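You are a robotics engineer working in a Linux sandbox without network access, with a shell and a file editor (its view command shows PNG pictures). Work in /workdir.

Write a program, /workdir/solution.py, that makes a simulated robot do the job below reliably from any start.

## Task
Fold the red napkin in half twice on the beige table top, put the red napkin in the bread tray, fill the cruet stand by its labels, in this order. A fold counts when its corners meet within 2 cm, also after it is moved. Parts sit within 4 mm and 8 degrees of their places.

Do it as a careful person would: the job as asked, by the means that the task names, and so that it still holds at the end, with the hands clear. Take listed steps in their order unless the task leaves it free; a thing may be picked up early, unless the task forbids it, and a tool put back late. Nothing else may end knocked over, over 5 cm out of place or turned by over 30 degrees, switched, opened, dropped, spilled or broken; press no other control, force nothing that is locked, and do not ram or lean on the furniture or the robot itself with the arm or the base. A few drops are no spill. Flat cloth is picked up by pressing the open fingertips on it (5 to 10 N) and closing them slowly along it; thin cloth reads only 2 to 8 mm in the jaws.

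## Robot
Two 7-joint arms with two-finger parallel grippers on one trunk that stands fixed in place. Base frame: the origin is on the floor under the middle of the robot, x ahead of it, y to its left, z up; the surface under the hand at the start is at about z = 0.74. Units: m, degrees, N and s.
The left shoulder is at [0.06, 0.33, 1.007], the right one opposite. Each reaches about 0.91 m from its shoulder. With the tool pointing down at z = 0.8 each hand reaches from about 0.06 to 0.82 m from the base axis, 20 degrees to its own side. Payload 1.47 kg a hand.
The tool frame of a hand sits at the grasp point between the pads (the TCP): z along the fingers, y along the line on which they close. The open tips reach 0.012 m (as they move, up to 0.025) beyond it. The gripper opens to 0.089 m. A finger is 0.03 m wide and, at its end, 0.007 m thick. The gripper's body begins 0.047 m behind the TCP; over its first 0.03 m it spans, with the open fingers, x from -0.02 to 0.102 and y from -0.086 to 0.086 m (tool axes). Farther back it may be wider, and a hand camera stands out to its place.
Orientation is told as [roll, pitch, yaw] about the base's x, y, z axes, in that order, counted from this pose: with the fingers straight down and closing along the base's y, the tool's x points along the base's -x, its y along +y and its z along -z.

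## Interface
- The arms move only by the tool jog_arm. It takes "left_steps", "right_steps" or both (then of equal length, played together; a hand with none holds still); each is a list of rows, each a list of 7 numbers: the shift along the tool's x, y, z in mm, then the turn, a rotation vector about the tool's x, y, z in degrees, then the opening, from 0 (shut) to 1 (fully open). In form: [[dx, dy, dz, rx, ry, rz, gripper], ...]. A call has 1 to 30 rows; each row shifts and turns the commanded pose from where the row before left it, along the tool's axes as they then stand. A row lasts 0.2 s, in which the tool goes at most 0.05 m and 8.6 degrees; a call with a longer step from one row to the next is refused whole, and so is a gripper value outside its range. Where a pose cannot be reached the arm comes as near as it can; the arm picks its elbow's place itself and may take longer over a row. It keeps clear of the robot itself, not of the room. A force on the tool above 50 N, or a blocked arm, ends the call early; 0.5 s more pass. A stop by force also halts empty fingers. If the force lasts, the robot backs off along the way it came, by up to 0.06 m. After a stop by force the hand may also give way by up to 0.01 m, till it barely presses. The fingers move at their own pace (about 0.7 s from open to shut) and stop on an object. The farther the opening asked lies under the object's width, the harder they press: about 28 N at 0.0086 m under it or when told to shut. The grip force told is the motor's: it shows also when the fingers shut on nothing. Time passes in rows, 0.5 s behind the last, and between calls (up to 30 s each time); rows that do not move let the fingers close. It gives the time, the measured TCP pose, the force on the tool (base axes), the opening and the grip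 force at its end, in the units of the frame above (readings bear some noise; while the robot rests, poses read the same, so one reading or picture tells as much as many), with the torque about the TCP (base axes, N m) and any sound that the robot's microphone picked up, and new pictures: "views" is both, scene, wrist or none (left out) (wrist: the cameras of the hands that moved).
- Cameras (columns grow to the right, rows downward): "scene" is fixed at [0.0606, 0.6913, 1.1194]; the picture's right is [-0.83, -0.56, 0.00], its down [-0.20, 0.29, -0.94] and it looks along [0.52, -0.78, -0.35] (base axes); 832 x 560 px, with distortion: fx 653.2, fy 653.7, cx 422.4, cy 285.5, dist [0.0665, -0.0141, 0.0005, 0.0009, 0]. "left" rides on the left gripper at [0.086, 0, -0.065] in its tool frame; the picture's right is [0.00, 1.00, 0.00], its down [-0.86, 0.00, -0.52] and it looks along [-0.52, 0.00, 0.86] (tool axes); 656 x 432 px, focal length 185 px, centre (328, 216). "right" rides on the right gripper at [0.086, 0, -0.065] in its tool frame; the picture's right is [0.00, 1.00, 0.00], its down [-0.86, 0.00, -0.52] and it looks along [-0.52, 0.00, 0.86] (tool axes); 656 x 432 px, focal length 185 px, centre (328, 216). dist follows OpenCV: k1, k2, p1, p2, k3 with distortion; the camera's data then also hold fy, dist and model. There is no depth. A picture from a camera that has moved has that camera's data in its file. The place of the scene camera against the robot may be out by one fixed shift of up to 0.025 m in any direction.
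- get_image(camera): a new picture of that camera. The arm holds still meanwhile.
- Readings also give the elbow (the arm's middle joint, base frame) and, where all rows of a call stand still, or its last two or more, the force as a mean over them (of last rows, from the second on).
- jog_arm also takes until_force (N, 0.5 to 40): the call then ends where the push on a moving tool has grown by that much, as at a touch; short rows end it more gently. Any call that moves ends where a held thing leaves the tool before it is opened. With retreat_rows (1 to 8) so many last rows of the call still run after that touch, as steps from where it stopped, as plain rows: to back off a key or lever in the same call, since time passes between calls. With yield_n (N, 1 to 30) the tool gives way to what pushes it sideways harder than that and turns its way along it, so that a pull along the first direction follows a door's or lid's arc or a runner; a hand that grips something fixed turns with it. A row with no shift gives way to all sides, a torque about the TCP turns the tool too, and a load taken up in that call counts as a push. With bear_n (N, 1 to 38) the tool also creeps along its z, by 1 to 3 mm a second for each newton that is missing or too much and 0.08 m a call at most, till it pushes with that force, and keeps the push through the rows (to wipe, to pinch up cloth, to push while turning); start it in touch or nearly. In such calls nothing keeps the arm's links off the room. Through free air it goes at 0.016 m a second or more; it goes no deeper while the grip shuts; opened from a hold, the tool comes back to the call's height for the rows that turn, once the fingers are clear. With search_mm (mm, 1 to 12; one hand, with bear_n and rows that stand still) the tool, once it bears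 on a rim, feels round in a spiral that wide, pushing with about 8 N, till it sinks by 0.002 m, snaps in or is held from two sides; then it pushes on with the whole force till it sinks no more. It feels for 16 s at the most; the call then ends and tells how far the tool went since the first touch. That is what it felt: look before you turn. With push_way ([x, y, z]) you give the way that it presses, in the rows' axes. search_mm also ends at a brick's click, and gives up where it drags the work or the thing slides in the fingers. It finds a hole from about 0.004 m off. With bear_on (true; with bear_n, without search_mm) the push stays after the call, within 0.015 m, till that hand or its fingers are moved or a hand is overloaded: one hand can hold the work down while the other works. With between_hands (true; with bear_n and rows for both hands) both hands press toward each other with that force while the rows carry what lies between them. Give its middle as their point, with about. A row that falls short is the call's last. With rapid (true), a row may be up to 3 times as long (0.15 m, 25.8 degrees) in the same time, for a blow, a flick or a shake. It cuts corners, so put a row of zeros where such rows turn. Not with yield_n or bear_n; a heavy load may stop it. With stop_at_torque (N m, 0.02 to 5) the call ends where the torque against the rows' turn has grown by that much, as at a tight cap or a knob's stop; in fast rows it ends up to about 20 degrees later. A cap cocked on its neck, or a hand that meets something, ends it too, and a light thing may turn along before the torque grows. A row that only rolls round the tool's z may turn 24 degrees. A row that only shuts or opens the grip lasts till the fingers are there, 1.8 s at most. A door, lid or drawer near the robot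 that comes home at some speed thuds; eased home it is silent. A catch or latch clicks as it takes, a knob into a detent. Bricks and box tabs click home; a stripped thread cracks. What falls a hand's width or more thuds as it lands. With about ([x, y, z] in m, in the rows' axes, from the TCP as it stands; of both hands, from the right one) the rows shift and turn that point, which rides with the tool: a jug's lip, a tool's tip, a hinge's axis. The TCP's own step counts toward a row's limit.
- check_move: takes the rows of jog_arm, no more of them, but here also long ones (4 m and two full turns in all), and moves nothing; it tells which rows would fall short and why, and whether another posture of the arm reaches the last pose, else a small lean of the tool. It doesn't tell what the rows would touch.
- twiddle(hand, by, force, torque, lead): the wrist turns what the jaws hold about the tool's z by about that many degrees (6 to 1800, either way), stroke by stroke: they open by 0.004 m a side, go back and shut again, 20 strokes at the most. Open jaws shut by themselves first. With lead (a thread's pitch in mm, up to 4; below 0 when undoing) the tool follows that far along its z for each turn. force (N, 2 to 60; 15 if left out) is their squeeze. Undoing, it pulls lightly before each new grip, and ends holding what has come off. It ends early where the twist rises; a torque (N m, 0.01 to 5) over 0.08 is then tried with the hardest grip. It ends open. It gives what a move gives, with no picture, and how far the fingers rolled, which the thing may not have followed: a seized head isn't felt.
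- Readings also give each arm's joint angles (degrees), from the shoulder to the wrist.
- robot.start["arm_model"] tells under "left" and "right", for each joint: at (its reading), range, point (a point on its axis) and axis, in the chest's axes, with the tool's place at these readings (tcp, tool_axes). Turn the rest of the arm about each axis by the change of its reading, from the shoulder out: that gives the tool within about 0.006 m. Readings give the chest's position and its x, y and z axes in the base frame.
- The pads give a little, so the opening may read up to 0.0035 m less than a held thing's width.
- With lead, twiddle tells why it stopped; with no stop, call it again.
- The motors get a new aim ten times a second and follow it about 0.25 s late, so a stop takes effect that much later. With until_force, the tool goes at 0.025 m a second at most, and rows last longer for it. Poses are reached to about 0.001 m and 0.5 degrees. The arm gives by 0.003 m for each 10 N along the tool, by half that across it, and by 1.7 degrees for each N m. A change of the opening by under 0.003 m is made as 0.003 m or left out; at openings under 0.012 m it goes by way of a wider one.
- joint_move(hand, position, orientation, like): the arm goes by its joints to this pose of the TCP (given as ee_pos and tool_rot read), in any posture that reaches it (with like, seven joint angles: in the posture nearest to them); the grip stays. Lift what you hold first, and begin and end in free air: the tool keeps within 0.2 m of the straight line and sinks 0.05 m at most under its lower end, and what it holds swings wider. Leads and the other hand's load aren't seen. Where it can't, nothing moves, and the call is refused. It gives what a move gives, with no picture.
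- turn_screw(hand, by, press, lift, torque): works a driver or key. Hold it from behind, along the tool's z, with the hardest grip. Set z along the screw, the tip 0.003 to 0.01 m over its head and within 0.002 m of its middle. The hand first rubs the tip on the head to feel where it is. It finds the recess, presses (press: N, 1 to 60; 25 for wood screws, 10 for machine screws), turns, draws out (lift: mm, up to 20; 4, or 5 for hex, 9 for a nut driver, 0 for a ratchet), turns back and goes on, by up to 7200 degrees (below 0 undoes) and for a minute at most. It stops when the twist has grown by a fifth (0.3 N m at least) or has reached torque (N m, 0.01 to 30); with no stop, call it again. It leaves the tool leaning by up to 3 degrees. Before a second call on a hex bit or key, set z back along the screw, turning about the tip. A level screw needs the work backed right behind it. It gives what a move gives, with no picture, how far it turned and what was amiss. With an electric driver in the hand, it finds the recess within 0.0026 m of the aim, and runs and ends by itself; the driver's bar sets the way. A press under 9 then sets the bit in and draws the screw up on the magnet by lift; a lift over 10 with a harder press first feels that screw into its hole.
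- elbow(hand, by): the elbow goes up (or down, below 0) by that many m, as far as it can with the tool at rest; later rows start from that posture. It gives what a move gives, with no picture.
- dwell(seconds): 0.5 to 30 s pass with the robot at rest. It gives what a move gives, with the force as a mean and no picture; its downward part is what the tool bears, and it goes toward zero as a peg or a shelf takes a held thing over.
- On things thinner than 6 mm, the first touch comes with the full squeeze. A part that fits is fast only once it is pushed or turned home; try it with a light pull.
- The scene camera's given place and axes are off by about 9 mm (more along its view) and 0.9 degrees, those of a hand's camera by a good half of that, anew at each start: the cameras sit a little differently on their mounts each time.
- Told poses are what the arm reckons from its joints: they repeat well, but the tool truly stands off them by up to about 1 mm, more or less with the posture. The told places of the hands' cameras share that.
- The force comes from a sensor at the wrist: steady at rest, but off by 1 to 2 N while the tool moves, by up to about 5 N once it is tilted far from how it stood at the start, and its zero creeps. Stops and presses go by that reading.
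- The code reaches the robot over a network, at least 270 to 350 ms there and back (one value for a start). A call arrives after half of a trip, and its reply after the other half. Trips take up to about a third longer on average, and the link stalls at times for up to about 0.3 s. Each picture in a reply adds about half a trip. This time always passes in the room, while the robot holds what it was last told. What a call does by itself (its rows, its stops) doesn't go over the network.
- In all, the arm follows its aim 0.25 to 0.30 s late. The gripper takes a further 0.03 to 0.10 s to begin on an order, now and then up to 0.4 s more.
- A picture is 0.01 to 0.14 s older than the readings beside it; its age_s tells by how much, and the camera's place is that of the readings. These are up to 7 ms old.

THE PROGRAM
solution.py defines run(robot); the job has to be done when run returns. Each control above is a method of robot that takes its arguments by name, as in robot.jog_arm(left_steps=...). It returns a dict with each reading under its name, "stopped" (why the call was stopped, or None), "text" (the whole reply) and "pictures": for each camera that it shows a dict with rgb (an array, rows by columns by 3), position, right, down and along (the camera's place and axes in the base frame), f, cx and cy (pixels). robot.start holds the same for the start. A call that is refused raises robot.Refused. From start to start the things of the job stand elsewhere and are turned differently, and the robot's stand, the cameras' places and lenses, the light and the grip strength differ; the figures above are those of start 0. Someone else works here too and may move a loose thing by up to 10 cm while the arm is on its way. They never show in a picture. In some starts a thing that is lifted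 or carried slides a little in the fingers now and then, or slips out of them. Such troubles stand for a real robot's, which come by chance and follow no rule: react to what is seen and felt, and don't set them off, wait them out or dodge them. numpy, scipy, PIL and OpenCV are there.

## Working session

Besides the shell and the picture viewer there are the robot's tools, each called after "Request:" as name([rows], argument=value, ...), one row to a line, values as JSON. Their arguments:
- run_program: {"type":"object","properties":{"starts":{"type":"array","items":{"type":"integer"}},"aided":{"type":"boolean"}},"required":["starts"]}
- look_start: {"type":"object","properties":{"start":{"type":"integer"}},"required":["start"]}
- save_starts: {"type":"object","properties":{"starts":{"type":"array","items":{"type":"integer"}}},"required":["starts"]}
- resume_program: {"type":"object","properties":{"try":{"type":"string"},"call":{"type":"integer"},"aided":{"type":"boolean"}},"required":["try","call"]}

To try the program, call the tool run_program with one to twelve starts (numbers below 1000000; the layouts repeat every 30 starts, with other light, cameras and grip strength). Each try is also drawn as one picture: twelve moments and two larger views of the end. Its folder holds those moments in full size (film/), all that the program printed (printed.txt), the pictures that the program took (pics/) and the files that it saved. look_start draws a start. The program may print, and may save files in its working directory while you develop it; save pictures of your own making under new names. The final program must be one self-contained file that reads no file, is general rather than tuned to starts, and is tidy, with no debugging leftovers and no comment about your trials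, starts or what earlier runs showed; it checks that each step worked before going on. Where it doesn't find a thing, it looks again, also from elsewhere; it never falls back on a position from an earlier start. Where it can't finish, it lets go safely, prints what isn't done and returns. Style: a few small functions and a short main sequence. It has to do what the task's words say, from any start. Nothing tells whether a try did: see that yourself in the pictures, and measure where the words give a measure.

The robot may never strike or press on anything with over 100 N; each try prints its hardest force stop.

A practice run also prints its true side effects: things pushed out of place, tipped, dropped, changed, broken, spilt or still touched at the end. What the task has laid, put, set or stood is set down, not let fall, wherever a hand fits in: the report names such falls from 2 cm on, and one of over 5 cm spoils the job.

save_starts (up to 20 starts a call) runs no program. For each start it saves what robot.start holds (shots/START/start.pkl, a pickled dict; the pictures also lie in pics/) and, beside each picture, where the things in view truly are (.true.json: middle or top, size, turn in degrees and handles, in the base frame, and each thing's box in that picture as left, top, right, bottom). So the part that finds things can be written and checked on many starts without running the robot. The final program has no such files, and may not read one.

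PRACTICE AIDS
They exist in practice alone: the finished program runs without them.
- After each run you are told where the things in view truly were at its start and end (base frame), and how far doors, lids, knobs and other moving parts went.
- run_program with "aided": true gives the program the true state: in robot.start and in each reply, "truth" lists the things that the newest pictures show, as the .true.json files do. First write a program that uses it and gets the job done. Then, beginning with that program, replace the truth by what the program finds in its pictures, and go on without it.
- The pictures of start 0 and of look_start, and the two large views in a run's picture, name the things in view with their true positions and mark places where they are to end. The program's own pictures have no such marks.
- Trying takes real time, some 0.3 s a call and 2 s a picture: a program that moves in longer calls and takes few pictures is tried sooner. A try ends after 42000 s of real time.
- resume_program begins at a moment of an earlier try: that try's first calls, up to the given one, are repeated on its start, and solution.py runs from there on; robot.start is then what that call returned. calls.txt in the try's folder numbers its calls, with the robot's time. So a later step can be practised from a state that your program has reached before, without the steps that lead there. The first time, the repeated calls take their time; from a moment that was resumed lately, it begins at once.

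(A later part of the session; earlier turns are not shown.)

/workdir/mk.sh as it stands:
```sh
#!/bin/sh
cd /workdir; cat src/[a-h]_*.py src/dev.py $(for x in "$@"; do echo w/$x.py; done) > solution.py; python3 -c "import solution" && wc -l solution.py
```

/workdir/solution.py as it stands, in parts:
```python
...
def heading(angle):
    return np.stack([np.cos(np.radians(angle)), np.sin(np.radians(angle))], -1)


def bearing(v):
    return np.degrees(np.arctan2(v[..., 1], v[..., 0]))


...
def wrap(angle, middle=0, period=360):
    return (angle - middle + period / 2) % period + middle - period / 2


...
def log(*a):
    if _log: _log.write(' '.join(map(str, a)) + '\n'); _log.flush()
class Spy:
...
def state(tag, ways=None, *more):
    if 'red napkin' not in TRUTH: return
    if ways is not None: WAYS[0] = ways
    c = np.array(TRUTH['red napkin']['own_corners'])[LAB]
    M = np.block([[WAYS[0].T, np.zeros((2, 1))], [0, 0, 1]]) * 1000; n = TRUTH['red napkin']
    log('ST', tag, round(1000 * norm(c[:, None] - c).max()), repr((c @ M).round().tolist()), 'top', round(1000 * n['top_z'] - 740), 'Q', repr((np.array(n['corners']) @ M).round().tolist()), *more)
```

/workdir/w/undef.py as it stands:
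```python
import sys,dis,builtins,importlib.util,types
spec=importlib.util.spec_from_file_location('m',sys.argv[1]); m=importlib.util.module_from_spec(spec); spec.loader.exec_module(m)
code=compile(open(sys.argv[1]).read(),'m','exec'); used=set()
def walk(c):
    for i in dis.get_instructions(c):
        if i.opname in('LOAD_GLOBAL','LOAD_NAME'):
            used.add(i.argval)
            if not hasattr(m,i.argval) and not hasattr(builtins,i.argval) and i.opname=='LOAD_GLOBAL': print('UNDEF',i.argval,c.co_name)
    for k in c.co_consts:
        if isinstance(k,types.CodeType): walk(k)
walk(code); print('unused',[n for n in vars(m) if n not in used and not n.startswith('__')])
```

```bash
cd /workdir; cat w/e40.py
```

```text
exec(open('w/ed.py').read())
F='src/f_cloth.py'; N='src/d_napkin.py'; B='src/b_rig.py'; G='src/g_main.py'
sub(F,'''def hands_apart(poses):
    (left, radii), (right, _) = (hand_balls(pose[:3], tool_axes(pose), PINCH_WIDTH) for pose in poses.values())
    return (norm(left[:, None] - right) - radii[:, None] - radii).min() > 0.02
''','''def arms_apart(rig, poses):
    """Whether the hands have room side by side, and their forearms too with the elbows a little out."""
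    (left, radii), (right, _) = (arm.balls(arm.inverse(poses[hand][None], 0)[0], PINCH_WIDTH) for hand, arm in rig.arms.items())
    radii = np.minimum(radii, 0.047)
    return (norm(left[0, :, None] - right[0]) - radii[:, None] - radii).min() > 0.02
''')
sub(F,'''    if all(room_to_pinch(scene, pose) for pose in poses.values()) and hands_apart(poses):
        if hands_apart(hold_poses(rig, holds, scene.spread, 1, 90)):
            return poses, line, holds
    return None
''','''    if can_pinch(rig, scene, poses) and arms_apart(rig, hold_poses(rig, holds, scene.spread, 1, 90)):
        return poses, line, holds
    return None
''')
sub(F,'''def touch_down(rig, poses, opening):''','''def can_pinch(rig, scene, poses):
    return all(room_to_pinch(scene, pose) for pose in poses.values()) and arms_apart(rig, poses)


def touch_down(rig, poses, opening):''')
sub(F,'''        rig.move({"right": [dict(opening=PINCH_WIDTH, rows=3), dict(by=(0, 0, 0.05))]})
''','''        rig.move({"right": [dict(opening=PINCH_WIDTH, rows=3), dict(by=(0, -0.12, 0.03))]}, step=0.02)
''')
sub(F,"STILL if inward is None else -unit(inward), VAR.get('force', 7))","STILL if inward is None else -unit(inward))")
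sub(F,'''    if not red.any():
        raise Failed("the napkin is not in sight")
    spot = spots[(red.sum(1) + spots @ towards - 0.3 * norm(spots - scene.tray[:2])).argmax()]
    draw_out(rig, scene, rig.arms["left"].in_reach(vec(spot, PINCH_Z + 0.012, scene.tray[2], 0, 0)), 0.33)
''','''    if red.any():
        spot = spots[(red.sum(1) + spots @ towards - 0.3 * norm(spots - scene.tray[:2])).argmax()]
        draw_out(rig, scene, rig.arms["left"].in_reach(vec(spot, PINCH_Z + 0.012, scene.tray[2], 0, 0)), 0.33)
    gather(rig, scene.spread)
''')
cut(F,'def recover(rig, scene):','def smooth(','''def recover(rig, scene):
    """See the napkin on the table; if it is not there, look in the tray and take it out."""
    for _ in range(4):
        napkin = look_at_napkin(rig, scene.spread)
        if napkin and (distance_to(at_height(napkin.outline, TABLE_Z), [tray_box(scene.tray)]) > 0).mean() > 0.3:
            return napkin
        take_out(rig, scene)
    raise Failed("the napkin is not to be seen on the table")


''')
sub(F,'''    limit = BLUNT * slack(rig)
    if napkin.area < 0.9 or (picky and list(napkin.square())[1].max() > 1.1 * limit):''','''    limit = 0.012 * slack(rig)
    if napkin.area < 0.9 or (picky and list(napkin.square())[1].max() > limit):''')
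sub(F,'''and all(room_to_pinch(scene, pose) for pose in hem_holds(rig, ends)[0].values()):''','''and can_pinch(rig, scene, hem_holds(rig, ends)[0]):''')
cut(F,'def spread(rig, scene, facing, picky):','        stuck, best =','''def spread(rig, scene, facing, setbacks):
    """Work the napkin open until it lies flat; returns the ends of a hem to fold it by.

    If it is folded, facing is the way that its top layer's free edge faces. After a setback in the first fold
    it has to lie better, and after every second one it is laid out anew in any case.
    """
    free_side, best, flawed, misses, fresh = 0, 0, 0, 0, setbacks % 2 or not setbacks
    while rig.reading["time"] < 1.3 * PATIENCE:
        released = np.array([rig.pose(hand)[:2] for hand in HANDS])
        napkin, picky = recover(rig, scene), setbacks and flawed < 4
        ends = sound_hem(rig, scene, napkin, picky)
        if ends is None and napkin.area > 0.85 and (setbacks or flawed) and smooth(rig, scene, napkin):
            napkin = recover(rig, scene)
            ends = sound_hem(rig, scene, napkin, picky)
        if ends is not None and fresh:
            return ends
''')
sub(F,'''        free_side, misses = (side, 0) if side else (free_side, misses + 1)
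    raise Failed("the napkin does not lie flat")''','''        free_side, misses, fresh = (side, 0, True) if side else (free_side, misses + 1, fresh)
    raise Failed("the napkin could not be laid flat and folded in time")''')
sub(F,'''FOLD_LINE, FLAP = 25, 0.036''','''FOLD_LINE, FLAP = 25, 0.04''')
sub(F,'HEM_LEAD, MIDDLE_LEAD = 0.004, 0.002','HEM_LEAD, MIDDLE_LEAD = 0.0075, 0.0035')
sub(F,'''        spin = 90 * arm.sign - 90 if leans else hand_spin(arm, end, line, FOLD_LINE - line, end) - line
        holds[hand] = (arm.sign * (norm(left - right) / 2 - inset), spin, lean)
''','''        holds[hand] = (arm.sign * (norm(left - right) / 2 - inset), 90 * arm.sign - 90 if leans else 0, lean)
''')
sub(F,'''    for (hand, arm), end, lean in zip(rig.arms.items(), (left, right), leans or (0, 0)):''','''    for (hand, arm), lean in zip(rig.arms.items(), leans or (0, 0)):''')
sub(F,'''        napkin = Napkin([rig.look(hand)], place)
        where =''','''        if not (napkin := Napkin([rig.look(hand)], place)):
            return None, SIDE
        where =''')
sub(F,'''    try:
        targets, missing = free_corners(rig, edge - 0.14 * way, way)
    except Failed:
        return holds, None
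''','''    targets, missing = free_corners(rig, edge - 0.14 * way, way)
    if targets is None:
        return holds, None
''')
sub(F,'max(missing / 0.0145, np.ptp(targets @ way) / 0.033)','max(missing / 0.02, np.ptp(targets @ way) / 0.04)')
sub(F,'''        lay(rig, holds, (FOLD_LINE, line), scene.spread + 0.124 * outward, side, SIDE - 0.02)
        let_go(rig, holds, outward)
''','''        lay_out(rig, scene, holds, FOLD_LINE, 1)
''')
sub(F,'''        corners = open_corner(view, Napkin([view], middle), ways, TABLE_Z + 0.002)
''','''        if not (napkin := Napkin([view], middle)):
            return SIDE
        corners = open_corner(view, napkin, ways, TABLE_Z + 0.002)
''')
sub(F,'(0.004 + MIDDLE_LEAD, 0.002))','(MIDDLE_LEAD, 0.001))')
sub(F,'uneven < 0.015 * slack(rig)','uneven < 0.014 * slack(rig)')
sub(F,'''    land(rig, holds, end, line)
''','''    carry(rig, holds, [(end + ahead * along, PINCH_Z + height, line, rows) for ahead, height, rows in LANDING])
''')
cut(F,'def land(rig','def inspect(','')
cut(F,'def inspect(','    place = middle','''def inspect(rig, scene, middle, ways, floor):
    """Look closely with the left hand at the open corner of the folded napkin; returns the view and the napkin."""
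''')
sub(F,'''    napkin = Napkin([view], middle, floor + 0.003)
    return napkin, open_corner(view, napkin, ways, floor + 0.003)
''','''    return view, Napkin([view], middle, floor + 0.003)
''')
sub(F,'np.linspace(short + 0.005, 0.014, int(short / 0.0045))','np.linspace(short + 0.011, 0.011, int(short / 0.004) + 1)')
cut(F,'def even_out(','# -----','''def even_out(rig, scene, middle, ways, floor):
    """Bring the folded napkin's corners together as far as may be; returns the napkin and how far apart they lie."""
    gap = SIDE
    for rise in (0.003, 0.0015, 0.004, None):
        view, napkin = inspect(rig, scene, middle, ways, floor)
        if not 0.2 < napkin.area < 0.34:
            gap = SIDE
            log('GAP', 320, napkin.area); state('seen', ways)
            break
        ways = turned_by(ways, wrap(bearing(napkin.diagonals()[0]) + 45 - bearing(ways[0]), 0, 90))
        corners = open_corner(view, napkin, ways, floor + 0.003)
        gap = norm(corners[:, None] - corners).max()
        log('GAP', round(1000 * gap), ((corners - corners[-1]) @ ways.T * 1000).round().tolist(), round(napkin.area, 3), rise); state('seen', ways)
        if not (rise and CORNER_GAP < gap < 0.05 and draw_top_out(rig, scene, corners, ways, floor, rise)):
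            break
    rig.move({"left": dict(z=0.9)})
    return napkin, gap


''')
sub(F,'''    gap = SIDE
    for rise in (0.003''','''    for rise in (0.003''')
sub(F,'''    napkin = Napkin(views, scene.tray[:2] - 0.25 * way)
    tray, fit = find_tray(views, scene.tray, (0.02, 0.02, 9))
    log('tray', scene.tray, tray, fit, 'RISE', rise); state('slid')
    if fit > 0.4:
        scene.tray = tray
    return grip_middle(rig, napkin, way, rise, least)''','''    napkin = Napkin(views, scene.tray[:2] - 0.25 * way)
    state('slid')
    return 0.2 < napkin.area < 0.34 and grip_middle(rig, napkin, way, rise, least)''')
sub(F,'''    """Find the tray and the napkin before it anew, and grip all layers at the second fold; tells whether that worked."""''','''    """Find the napkin before the tray anew, and grip all layers at the second fold; tells whether that worked."""''')
sub(F,'''def put_in_tray(rig, scene, napkin, open_way):
    """Draw the folded napkin by its second fold over the tray's rim; tells whether it could be gripped."""
''','''def look_at_tray(rig, scene):
    """Find the tray anew, from before it and if need be from above it."""
    for ahead, reach in ((0.12, 0.02), (0.03, 0.12)):
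        rig.travel("left", vec(scene.tray[:2] + (0, ahead), 0.98, 0, 0, 0))
        rig.move({"left": dict(opening=OPEN)})
        rig.robot.tag = 'tray'
        tray, fit = find_tray([rig.look("left")], scene.tray, (reach, reach, 9 + 150 * reach))
        log('tray', scene.tray, tray, round(fit, 2), TRUTH.get('bread tray', {}).get('centre'))
        if fit > 0.45:
            scene.tray = tray
            return
    raise Failed("the bread tray is not in sight")


def lies_in(tray, napkin):
    return bool(napkin) and np.abs((napkin.outline - tray[:2]) @ heading(tray[2] + vec(0, 90)).T).max() < 0.12


def put_in_tray(rig, scene, napkin, open_way):
    """Draw the folded napkin by its second fold over the tray's rim; tells whether it could be gripped."""
    look_at_tray(rig, scene)
''')
sub(F,"scene.tray[:2] + VAR['aside'] - 0.25 * way","scene.tray[:2] - 0.25 * way")
sub(F,"scene.tray[:2] + VAR['aside'], scene.tray[2]","scene.tray[:2], scene.tray[2]")
sub('src/a_base.py','''def tool_axes(pose):''','''def turned_by(ways, angle):
    return heading(bearing(ways) + angle)


def tool_axes(pose):''')
sub(N,'ways + 0.35 * ways[::-1]','ways + 0.2 * ways[::-1]')
sub(N,'''    try:
        centre, size, turn = cv2.minAreaRect(np.float32(Napkin(views, table + (-0.15, 0.05)).outline))
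    except Failed:
        return []
''','''    if not (napkin := Napkin(views, table + (-0.15, 0.05))):
        return []
    centre, size, turn = cv2.minAreaRect(np.float32(napkin.outline))
''')
sub(N,'''anticlockwise with a point every 2 mm."""''','''anticlockwise with a point every 2 mm; false if not in sight."""''')
sub(N,'''        if self.area < 0.08:
            raise Failed("the napkin is not in sight")
''','')
sub(N,'''    def at(self, index):''','''    def __bool__(self):
        return self.area > 0.08

    def at(self, index):''')
cut(N,'    """See the napkin from above with both hands;','    return Napkin([rig.look','''    """See the napkin from above with both hands; arms that are held up or whose elbows have wandered are set square again."""
    stopped = rig.move({hand: dict(to=pose, opening=OPEN) for hand, pose in lookouts(rig, middle).items()})
    if stopped or max(abs(rig.joints(hand)[2]) for hand in HANDS) > 35:
        log('  ELBOW', stopped, *(rig.joints(hand).round() for hand in HANDS))
        rig.move({hand: dict(z=max(rig.pose(hand)[2], 0.95), opening=OPEN) for hand in HANDS})
        gather(rig, middle)
''')
sub(B,'''        other = other_hand(hand)
        centres, radii = self.arms[other].balls(self.joints(other)[None])
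        boxes = [box(centre, (0, 0, 0), rounding=radius) for centre, radius in zip(centres[0], radii) if radius > 0.025]
        if self.table is not None:
            boxes += furniture(self.table) + [box(vec(self.table, TABLE_Z), (0.38, 0.36, 0.1))]
        for _ in range(3):
            if np.abs(joints - self.joints(hand)).max() < 3:
                return
''','''        other = other_hand(hand)
        for _ in range(4):
            if np.abs(joints - self.joints(hand)).max() < 3:
                return
            centres, radii = self.arms[other].balls(self.joints(other)[None])
            boxes = [box(centre, (0, 0, 0), rounding=radius) for centre, radius in zip(centres[0], radii) if radius > 0.025]
            if self.table is not None:
                boxes += furniture(self.table) + [box(vec(self.table, TABLE_Z), (0.38, 0.36, 0.1))]
''')
sub(B,'''            self.move({hand: dict(by=(0, 0.03 * np.sign(0.05 - self.pose(hand)[1]), 0.03))})
''','''            if norm(self.pose(hand)[:3] - self.pose(other)[:3]) < 0.3:
                self.move({other: dict(by=(0, 0.08 * self.arms[other].sign, 0.02))}, step=0.02)
            else:
                self.move({hand: dict(by=(0, 0.03 * np.sign(0.05 - self.pose(hand)[1]), 0.03))})
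''')
cut(G,'CORNER_GAP, PATIENCE','def stand_clear','''CORNER_GAP, PATIENCE = 0.017, 1500


def slack(rig):
    """By what factor the checks on a fold are eased: a little as time goes on, and wholly once patience runs out."""
    return np.interp(rig.reading["time"], (0.6 * PATIENCE, PATIENCE, PATIENCE + 1), (1, 1.15, 15))


def fold_twice(rig, scene):
    """Fold the napkin, and open it again, until its corners meet; returns it and the ways that its open sides face."""
    facing, setbacks = None, 0
    while True:
        facing = hem_way = first_fold(rig, scene, spread(rig, scene, facing, setbacks))
        setbacks = setbacks + 1 if hem_way is None else 0
        if not setbacks and hem_gap(rig, hem_way) < 0.021 * slack(rig) and (held := pinch_middle(rig, scene, hem_way)):
            middle, facing = second_fold(rig, scene, *held)
            ways = np.array([facing, left_of(facing) * np.sign(left_of(facing) @ hem_way)])
            napkin, gap = even_out(rig, scene, middle, ways, TABLE_Z)
            if gap < CORNER_GAP * slack(rig):
                log('TABLE OK', rig.reading['time'])
                return napkin, ways
            gather(rig, scene.spread)


def fold_into_tray(rig, scene):
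    """Fold the napkin and lay it in the tray, anew if its corners part on the way; returns how far apart they lie."""
    while True:
        gather(rig, scene.spread)
        napkin, ways = fold_twice(rig, scene)
        if put_in_tray(rig, scene, napkin, ways[0]):
            ways = turned_by(ways, scene.tray[2] + 90 - bearing(ways[0]))
            napkin, gap = even_out(rig, scene, scene.tray[:2], ways, TABLE_Z + 0.004)
            if gap < CORNER_GAP * slack(rig) and lies_in(scene.tray, napkin):
                log('DONE x', round(1000 * gap), rig.reading['time'])
                return gap
            take_out(rig, scene, ways.sum(0))


''')
sub('src/dev.py',"log(f'  #{s.calls} t{o.get(\"time\")} STOP', o['stopped'][:90])","log(f'  #{s.calls} t{o.get(\"time\")} STOP', o['stopped'][:90], *([(o[h + '_ee_pos'], o[h + '_wrist_force'], o[h + '_joint angles']) for h in HANDS] if 'limit' in o['stopped'] or 'blocked' in o['stopped'] else []))")
cut('src/dev.py',"    log('ROUND', tag","    return n\n","""    log('ROUND', tag, 'call', rig.robot.calls, 'area', round(n.area, 3), *((side_lengths(n.corners()), list(n.square())[1]) if n else ()), 't', rig.reading['time'], 'wall', round(time.time() - _t0)); nap()
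    if time.time() - _t0 > WALL and not .46 < n.area < .54 and not .21 < n.area < .3: raise Failed('wall cap')
""")
```

```bash
cd /workdir; sed -i "s#'src/#'#g" w/e40.py; python3 w/e40.py && echo OK
cat > w/x14.py <<'E'
_Rig=Rig
class Rig(_Rig):
    def __init__(s,robot): super().__init__(robot); robot.rig=s
_run=run; _pm=hem_gap
def hem_gap(rig,hem): state('f1',np.array([heading(wrap(bearing(hem)+90,0,180)),hem])); return _pm(rig,hem)
def run(robot):
    global WALL
    WALL=6300; spy=Spy(robot)
    try: _run(spy)
    except Exception: log(traceback.format_exc())
    state('end'); log('FINISH t',spy.last['time'],'wall',round(time.time()-_t0))
E
./mk.sh x14; python3 w/undef.py solution.py; grep -n "VAR\|hands_apart" src/*.py
```

```text
OK
1828 solution.py
unused ['devrig', 'ROUNDS', 'TRY', 'VAR']
src/dev.py:59:VAR = {}; WALL = 1e9; LAB = [0, 1, 2, 3]; WAYS = [np.eye(2)]; CNT = dict(r=0)
```

```bash
cd /workdir; cat src/a_base.py src/b_rig.py
```

```text
"""Fold the napkin in half twice, lay it in the bread tray, then fill the cruet stand.

Lengths are in metres and angles in degrees, in the base frame. A hand's pose is
(x, y, z, spin, lean_x, lean_y): spin is the bearing of the camera side of the hand, and
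lean is how far the fingers point towards +x and +y instead of straight down.
"""
import itertools
from collections import namedtuple

import cv2
import numpy as np
from scipy.ndimage import gaussian_filter1d, map_coordinates, maximum_filter1d, minimum_filter1d
from scipy.optimize import least_squares, linear_sum_assignment
from scipy.spatial.transform import Rotation

HANDS = ("left", "right")
TABLE_Z = 0.74
OPEN, FINGERTIP = 0.0887, 0.024
UP, DOWN = np.array([0.0, 0.0, 1.0]), np.diag([-1.0, 1.0, -1.0])


class Failed(Exception):
    """A step could not be finished."""


# ---------------------------------------------------------------- geometry

def vec(*parts):
    return np.hstack(parts).astype(float)


def norm(v):
    return np.linalg.norm(v, axis=-1)


def unit(v):
    return v / np.maximum(norm(v), 1e-9)[..., None]


def heading(angle):
    return np.stack([np.cos(np.radians(angle)), np.sin(np.radians(angle))], -1)


def bearing(v):
    return np.degrees(np.arctan2(v[..., 1], v[..., 0]))


def left_of(v):
    return np.stack([-v[..., 1], v[..., 0]], -1)


def wrap(angle, middle=0, period=360):
    return (angle - middle + period / 2) % period + middle - period / 2


def grid(*ranges):
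    return np.stack(np.meshgrid(*ranges, indexing="ij"), -1).reshape(-1, len(ranges))


def at_height(places, z):
    return np.concatenate([places[..., :2], np.full(places.shape[:-1] + (1,), z)], -1)


def turned(rotvec):
    return Rotation.from_rotvec(np.reshape(rotvec, (-1, 3)), degrees=True).as_matrix().reshape(np.shape(rotvec) + (3,))


def turned_by(ways, angle):
    return heading(bearing(ways) + angle)


def tool_axes(pose):
    """The tool's x, y and z as columns, for one pose or many."""
    spin, lean_x, lean_y = np.moveaxis(pose[..., 3:6], -1, 0)
    return (turned(np.stack([lean_y, -lean_x, 0 * spin], -1))
            @ turned(np.stack([0 * spin, 0 * spin, spin + 180], -1)) @ DOWN)


def box(centre, half, rotvec=(0, 0, 0), rounding=0.0):
    return vec(centre), vec(half), turned(rotvec), rounding


def distance_to(points, boxes):
    """Signed distance from each point to the nearest box."""
    nearest = np.full(points.shape[:-1], 1.0)
    for centre, half, axes, rounding in boxes:
        out = np.abs((points - centre) @ axes) - half
        nearest = np.minimum(nearest, norm(np.maximum(out, 0)) + np.minimum(out.max(-1), 0) - rounding)
    return nearest


def room_for(centres, radii, boxes):
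    """Least distance from a set of balls to the boxes."""
    return (distance_to(centres, boxes) - radii).min(-1)


# ---------------------------------------------------------------- kinematics

FOLDED = vec(30, -45, 0, 90, 0, 135, 90)


class Arm:
    """Kinematics and bulk of one arm; every method works on many postures at once."""

    def __init__(self, start, hand):
        model, chest = start["arm_model"][hand], vec(start["chest position"])
        self.sign = 1 if hand == "left" else -1
        self.points, self.axes = np.array(model["point"]) + chest, unit(np.array(model["axis"]))
        self.tcp, self.tool = model["tcp"] + chest, np.array(model["tool_axes"]).T
        self.zero, self.limits = vec(model["at"]), np.array(model["range"]) + [6, -6]
        self.shoulder = self.points[0]

    def forward(self, joints):
        """TCP, tool axes, and the point and axis of each joint."""
        rot, shift = np.tile(np.eye(3), (len(joints), 1, 1)), np.zeros((len(joints), 3))
        points, axes = [], []
        for point, axis, angle in zip(self.points, self.axes, (joints - self.zero).T):
            points.append(rot @ point + shift)
            axes.append(rot @ axis)
            rot = rot @ turned(np.outer(angle, axis))
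            shift = points[-1] - rot @ point
        return rot @ self.tcp + shift, rot @ self.tool, np.stack(points, 1), np.stack(axes, 1)

    def inverse(self, poses, swing):
        """Joint angles with the third one held at swing, and whether they reach the poses."""
        outward, goal = bearing(poses[:, :2] - self.shoulder[:2]), tool_axes(poses)
        joints = np.tile(vec(0, 15, 0, 95, 0, 60, 0), (len(poses), 1))
        joints[:, 2] = swing
        joints[:, 0] = -self.sign * outward - 0.7 * joints[:, 2]
        joints[:, 6] = self.sign * (poses[:, 3] - outward)
        for _ in range(25):
            tcp, tool, points, axes = self.forward(joints)
            error = np.c_[poses[:, :3] - tcp, 0.3 * Rotation.from_matrix(goal @ tool.mT).as_rotvec()]
            slopes = np.concatenate([np.cross(axes, tcp[:, None] - points), 0.3 * axes], 2)
            slopes[:, 2] = 0
            step = np.degrees(slopes @ np.linalg.solve(slopes.mT @ slopes + 2e-4 * np.eye(6), error[..., None]))[..., 0]
            joints = np.clip(joints + step / np.maximum(1, norm(step) / 30)[:, None], *self.limits.T)
        return joints, (norm(error) < 0.001) & (joints[:, 3] > 30) & (joints[:, 5] > 8)

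    def in_reach(self, pose):
        """The pose with the least further lean about the fingertips that the arm needs; low down, both tips stay level."""
        angles, radial = vec(0, 8, -8, 15, -15, 22, -22, 30, -30, 38, -38, 45, -45), unit(pose[:2] - self.shoulder[:2])
        leans = np.concatenate([np.outer(angles[:7 if pose[2] < 0.79 else 0], heading(pose[3])), np.outer(angles, radial)])
        poses = pose + np.c_[np.zeros((len(leans), 4)), leans]
        tools = tool_axes(poses)
        poses[:, :3] += 0.015 * np.abs(tools[:, 2:, 0]) * UP - FINGERTIP * (tools[..., 2] + UP)
        return poses[self.inverse(poses, 0)[1].argmax()]

    def balls(self, joints, opening=OPEN):
        """Centres and radii of balls that cover the arm, with a margin, and its hand."""
        tcp, tool, points, axes = self.forward(joints)
        elbow, wrist = points[:, 3], points[:, 5]
        knee = wrist - axes[:, 4] * ((wrist - elbow) * axes[:, 4]).sum(1, keepdims=True)
        spine = np.stack([elbow, knee, 0.7 * knee + 0.3 * wrist, 0.4 * knee + 0.6 * wrist, wrist], 1)
        links = np.concatenate([spine, spine - 0.08 * axes[:, [3, 3, 3, 5, 5]], points[:, 6:]], 1)
        hand, radii = hand_balls(tcp, tool, opening)
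        return np.concatenate([links, hand], 1), np.r_[np.full(links.shape[1], 0.066), radii]

    def clearance(self, joints, opening, boxes):
        return room_for(*self.balls(joints, opening), boxes)

    def route(self, start, goal, boxes):
        """Postures that lead to goal: straight there, or by way of others where that gives more room."""
        stops = np.array([start, goal, np.r_[goal[:6], start[6]], np.r_[start[:6], goal[6]]]
                         + [vec(base, *FOLDED[1:]) for base in (start[0], FOLDED[0])]
                         + [vec(40, -15, 0, 120, 0, 75, roll) for roll in (start[6], goal[6])])
        legs = np.linspace(stops[:, None] + 0 * stops, stops + 0 * stops[:, None], 12)
        lack = np.maximum(0.02 - self.clearance(legs.reshape(-1, 7), OPEN, boxes), 0).reshape(legs.shape[:3])
        cost = 1 + np.abs(legs[-1] - legs[0]).max(-1) / 90 + 10 * lack.sum(0) + 300 * np.maximum(np.diff(lack, axis=0), 0).sum(0)
        ways = [(0, *between, 1) for count in range(3) for between in itertools.permutations(range(2, len(stops)), count)]
        return stops[list(min(ways, key=lambda way: cost[way[:-1], way[1:]].sum())[1:])]


def hand_balls(tcp, tool, opening):
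    """Centres and radii of balls that cover a hand with its camera."""
    finger = [(x, side * (opening / 2 + y), z, r) for x in (-0.011, 0.011) for side in (-1, 1)
              for y, z, r in ((0.004, 0.02, 0.005), (0.004, 0.005, 0.005), (0.018, -0.018, 0.011),
                              (0.025, -0.035, 0.012), (0.03, -0.052, 0.012))]
    body = [(0, y, z, 0.04) for y in (-0.022, 0.022) for z in (-0.105, -0.14)]
    balls = np.array(finger + body + [(0.086, 0, -0.07, 0.03), (0.06, 0, -0.11, 0.02)])
    return tcp[..., None, :] + balls[:, :3] @ tool.mT, balls[:, 3]


def furniture(table):
    """Keep-out zones round the table's middle: the cabinet, its handle, the mixer and the leaflet."""
    middle = vec(table, TABLE_Z)
    return [box(middle + (0.25, -0.895, 0), (0.5, 0.5, 2)), box(middle + (-0.28, -0.92, 0), (0.04, 0.5, 0.52)),
            box(middle + (-0.1, 0.75, 0), (0.25, 0.3, 0.2)),
            box(middle + (0.235, 0.035, 0.124), (0.17, 0.285, 0.01), (0, -54, 0))]


# ---------------------------------------------------------------- cameras

class View:
    """One picture of a hand's camera, put right by how the camera sits on its mount (mm and degrees, picture axes)."""

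    def __init__(self, picture, mount=np.zeros(6)):
        axes = np.c_[picture["right"], picture["down"], picture["along"]]
        self.position, self.axes = picture["position"] + axes @ mount[:3] / 1000, axes @ turned(mount[3:])
        self.focal, self.middle = picture["f"], vec(picture["cx"], picture["cy"]) - 0.5
        self.rgb = picture["rgb"].astype(np.float32)
        self.clear = np.ones(self.rgb.shape[:2], np.float32)
        self.tones = cv2.GaussianBlur(np.log(self.rgb + 20), (0, 0), 0.6)
        self.warmth = self.tones[..., 0] - self.tones[..., 2]
        down, right = np.gradient(self.tones, axis=(0, 1))
        self.slopes = np.stack([(right * right).sum(2), (right * down).sum(2), (down * down).sum(2)], -1)

    def hide_fingers(self, tcp, tool, width):
        """Mark the pixels that the fingers, and anything between them, may cover."""
        tip, half = 0.012 if width > 0.085 else 0.026, width / 2
        finger = np.array([(0.017, 0, 0), (0.017, 0.011, 0), (0.017, 0.014, -0.025), (0.02, 0.04, -0.036),
                           (0.02, 0.05, -0.055), (-0.017, 0, -0.055), (-0.017, -0.001, 0)]) + (0, half, tip)
        shapes = [self.project(tcp + finger * (1, side, 1) @ tool.T).astype(np.int32) for side in (-1, 1)]
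        for shape in shapes if width > 0.045 else [np.concatenate(shapes)]:
            cv2.fillConvexPoly(self.clear, cv2.convexHull(shape), 0)
        self.clear[shapes[0][4, 1]:] = 0
        return self

    def balance(self, table):
        """Measure colours against the table top's, as (brightness, red less green, green less blue)."""
        points = at_height(table + grid(np.arange(-0.35, 0.12, 0.01), np.arange(-0.35, 0.35, 0.01)), TABLE_Z)
        colours = self.tones @ np.float32([[1 / 3, 1, 0], [1 / 3, -1, 1], [1 / 3, 0, -1]])
        self.colours = colours - np.median(self.sample(colours, points)[self.sees(points)], 0)
        return self

    def project(self, points):
        rays = (points - self.position) @ self.axes
        return self.middle + self.focal * rays[..., :2] / np.maximum(rays[..., 2:], 1e-3)

    def sample(self, image, points):
        """An image derived from the picture, read at these points; 0 outside it."""
        pixels = self.project(points).astype(np.float32).reshape(-1, 1, 2)
        parts = [cv2.remap(image, pixels[i:i + 30000], None, cv2.INTER_LINEAR) for i in range(0, len(pixels), 30000)]
        return np.concatenate(parts).reshape(points.shape[:-1] + image.shape[2:])

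    def sees(self, points):
        return self.sample(self.clear, points) > 0.99


# Stretches of an open finger's outline as its camera sees it (tool axes, mm).
FINGER_OUTLINE = np.array([[(15, 50.2, 10.1), (15, 48, 10.1)], [(10, 44.5, 10), (-10, 44.5, 10)],
                           [(-15, 44.9, 7), (-15, 44.9, -16)], [(15, 53.1, -18), (15, 52.7, -6)],
                           [(15, 52.1, 2), (15, 52, 9)]]) / 1000


def calibrate(pictures, tcp, tool):
    """How the camera sits on its mount, from where its open fingers show in the pictures."""
    view = View(pictures[-1])
    bright = np.max([p["rgb"].mean(2) for p in pictures], 0)
    lines = tcp + np.stack([FINGER_OUTLINE, FINGER_OUTLINE[:, ::-1] * (1, -1, 1)]).reshape(-1, 2, 3) @ tool.T
    points = (np.linspace(lines[:, 0], lines[:, 1], 5, axis=1).reshape(-1, 3) - view.position) @ view.axes
    outward = left_of(unit(view.project(lines[:, 1]) - view.project(lines[:, 0]))).repeat(5, 0)

    def pixels(mount):
        rays = (points - mount[..., None, :3] / 1000) @ turned(mount[..., 3:])
        return view.middle + view.focal * rays[..., :2] / rays[..., 2:]

    def shade(where):
        return np.log(map_coordinates(bright, [where[..., 1], where[..., 0]], order=1) + 10)

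    mounts, steps = grid(*[np.arange(-21, 22, 1.5)] * 3, *[[0]] * 3), np.linspace(-3.5, 3.5, 29)
    mount = mounts[(shade(pixels(mounts) + 1.5 * outward) - shade(pixels(mounts) - 1.5 * outward)).sum(1).argmax()]
    for _ in range(5):
        rise = np.maximum(np.diff(shade(pixels(mount)[:, None] + steps[:, None] * outward[:, None])), 0) ** 2 + 1e-9
        edge = pixels(mount) + outward * (rise @ (steps[1:] + steps[:-1]) / 2 / rise.sum(1))[:, None]
        mount = least_squares(lambda guess: np.r_[((pixels(guess) - edge) * outward).sum(1), (4, 2, 1.5) * guess[3:]],
                              mount, loss="soft_l1", f_scale=0.5).x
    return mount


# ---------------------------------------------------------------- motion

class Rig:
    """The robot, its latest readings, and what is known about its cameras and the table's place."""

    def __init__(self, robot):
        self.robot, self.reading = robot, robot.start
        self.arms = {hand: Arm(robot.start, hand) for hand in HANDS}
        self.opening = dict.fromkeys(HANDS, OPEN)
        self.mounts, self.table = dict.fromkeys(HANDS, np.zeros(6)), None

    def call(self, control, **arguments):
        self.reading = getattr(self.robot, control)(**arguments)
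        return self.reading["stopped"]

    def joints(self, hand):
        return vec(self.reading[hand + "_joint angles"])

    def width(self, hand):
        return self.reading[hand + "_grip_width"]

    def tool(self, hand):
        return Rotation.from_euler("xyz", self.reading[hand + "_tool_rot"], degrees=True).as_matrix() @ DOWN

    def pose(self, hand):
        tcp, tool = vec(self.reading[hand + "_ee_pos"]), self.tool(hand)
        lean = np.degrees(np.arccos(min(1, -tool[2, 2]))) * unit(tool[:2, 2])
        spin = bearing(turned([-lean[1], lean[0], 0]) @ tool[:, 0])
        arm = self.arms[hand]
        return vec(tcp, wrap(spin, bearing(tcp - arm.shoulder) + arm.sign * self.joints(hand)[6]), lean)

    def picture(self, hand):
        return self.robot.get_image(camera=hand)["pictures"][hand]

    def look(self, hand):
        view = View(self.picture(hand), self.mounts[hand])
        return view.hide_fingers(self.pose(hand)[:3], self.tool(hand), self.width(hand))

    def move(self, ways, step=0.04, **options):
        """Take each hand along straight lines through its waypoints; returns why it stopped early, if it did.

        A waypoint may give: to (the pose or its first part), by (a shift), z, spin, lean, opening, rows.
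        """
        ways = {hand: way if isinstance(way, list) else [way] for hand, way in ways.items()}
        paths = {hand: [vec(self.pose(hand), self.opening[hand])] for hand in ways}
        for points in itertools.zip_longest(*ways.values(), fillvalue={}):
            goals = [waypoint(path[-1], point) for path, point in zip(paths.values(), points)]
            spans = [goal - path[-1] for path, goal in zip(paths.values(), goals)]
            count = max([p.get("rows", 1) for p in points] + [norm(s[:3]) / step for s in spans]
                        + [(abs(s[3]) + norm(s[4:6])) / 8 for s in spans])
            for path, goal in zip(paths.values(), goals):
                path.extend(np.linspace(path[-1], goal, int(np.ceil(count)) + 1)[1:])
        rows = {hand: as_rows(np.array(path)) for hand, path in paths.items()}
        for first in range(0, len(next(iter(rows.values()))), 30):
            part = {hand: rows[hand][first:first + 30] for hand in rows}
            stopped = self.call("jog_arm", **{hand + "_steps": part[hand] for hand in part}, **options)
            self.opening.update({hand: part[hand][-1][6] * OPEN for hand in part})
            if stopped:
                return stopped
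            slack = 0.03 if "bear_n" in options else 0.012
            if any(norm(self.pose(hand)[:3] - paths[hand][first + len(part[hand])][:3]) > slack for hand in part):
                log('SHORT', [(h, self.pose(h), paths[h][-1]) for h in part])
                return "fell short"
        return None

    def swing(self, hand, joints, halvings=2):
        """Go straight to a posture by the joints, in shorter legs if the robot refuses."""
        tcp, tool = self.arms[hand].forward(joints[None])[:2]
        angles = Rotation.from_matrix(tool[0] @ DOWN).as_euler("xyz", degrees=True)
        try:
            return self.call("joint_move", hand=hand, position=tcp[0].tolist(), orientation=angles.tolist(),
                             like=joints.tolist())
        except self.robot.Refused:
            if not halvings:
                return "refused"
        return self.swing(hand, (self.joints(hand) + joints) / 2, halvings - 1) or self.swing(hand, joints, halvings - 1)

    def go_to(self, hand, joints):
        """Bring a raised hand to a posture, round the furniture and the other arm."""
        other = other_hand(hand)
        for _ in range(4):
            if np.abs(joints - self.joints(hand)).max() < 3:
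                return
            centres, radii = self.arms[other].balls(self.joints(other)[None])
            boxes = [box(centre, (0, 0, 0), rounding=radius) for centre, radius in zip(centres[0], radii) if radius > 0.025]
            if self.table is not None:
                boxes += furniture(self.table) + [box(vec(self.table, TABLE_Z), (0.38, 0.36, 0.1))]
            if not any(self.swing(hand, stop) for stop in self.arms[hand].route(self.joints(hand), joints, boxes)):
                return
            if norm(self.pose(hand)[:3] - self.pose(other)[:3]) < 0.3:
                self.move({other: dict(by=(0, 0.08 * self.arms[other].sign, 0.02))}, step=0.02)
            else:
                self.move({hand: dict(by=(0, 0.03 * np.sign(0.05 - self.pose(hand)[1]), 0.03))})
        raise Failed(f"the {hand} arm finds no way")

    def travel(self, hand, pose):
        """Go to a pose through free air, with the elbow as square as the furniture allows."""
        arm, swings = self.arms[hand], vec(0, -20, -40)
        joints, reached = arm.inverse(np.tile(arm.in_reach(pose), (3, 1)), swings)
        room = np.minimum(arm.clearance(joints, OPEN, [] if self.table is None else furniture(self.table)), 0.03)
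        self.go_to(hand, joints[np.where(reached, room + 1e-4 * swings, -1).argmax()])

    def travel_both(self, poses):
        """Move both hands, first the one whose goal is farther from the other hand."""
        for hand in sorted(HANDS, key=lambda hand: -norm(poses[hand][:3] - self.pose(other_hand(hand))[:3])):
            self.travel(hand, poses[hand])

    def rest(self, hand):
        """Bring a raised hand to its resting place, out of the other one's way."""
        if hand == "left":
            self.travel(hand, vec(0.28, 0.42, 1.1, 20, 0, 0))
        else:
            self.go_to(hand, FOLDED)


def other_hand(hand):
    return HANDS[hand == "left"]


def waypoint(state, point):
    """The pose and opening that a waypoint asks for, starting from state."""
    state = state.copy()
    for key, first in (("to", 0), ("z", 2), ("spin", 3), ("lean", 4), ("opening", 6)):
        if key in point:
            state[first:first + np.size(point[key])] = point[key]
    state[:3] += point.get("by", 0)
    return state


def as_rows(path):
    tools = tool_axes(path)
    shifts = (np.diff(path[:, :3], axis=0)[:, None] @ tools[:-1])[:, 0]
    turns = Rotation.from_matrix(tools[:-1].mT @ tools[1:]).as_rotvec(degrees=True)
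    return np.c_[1000 * shifts, turns, np.clip(path[1:, 6] / OPEN, 0, 1)].tolist()
```

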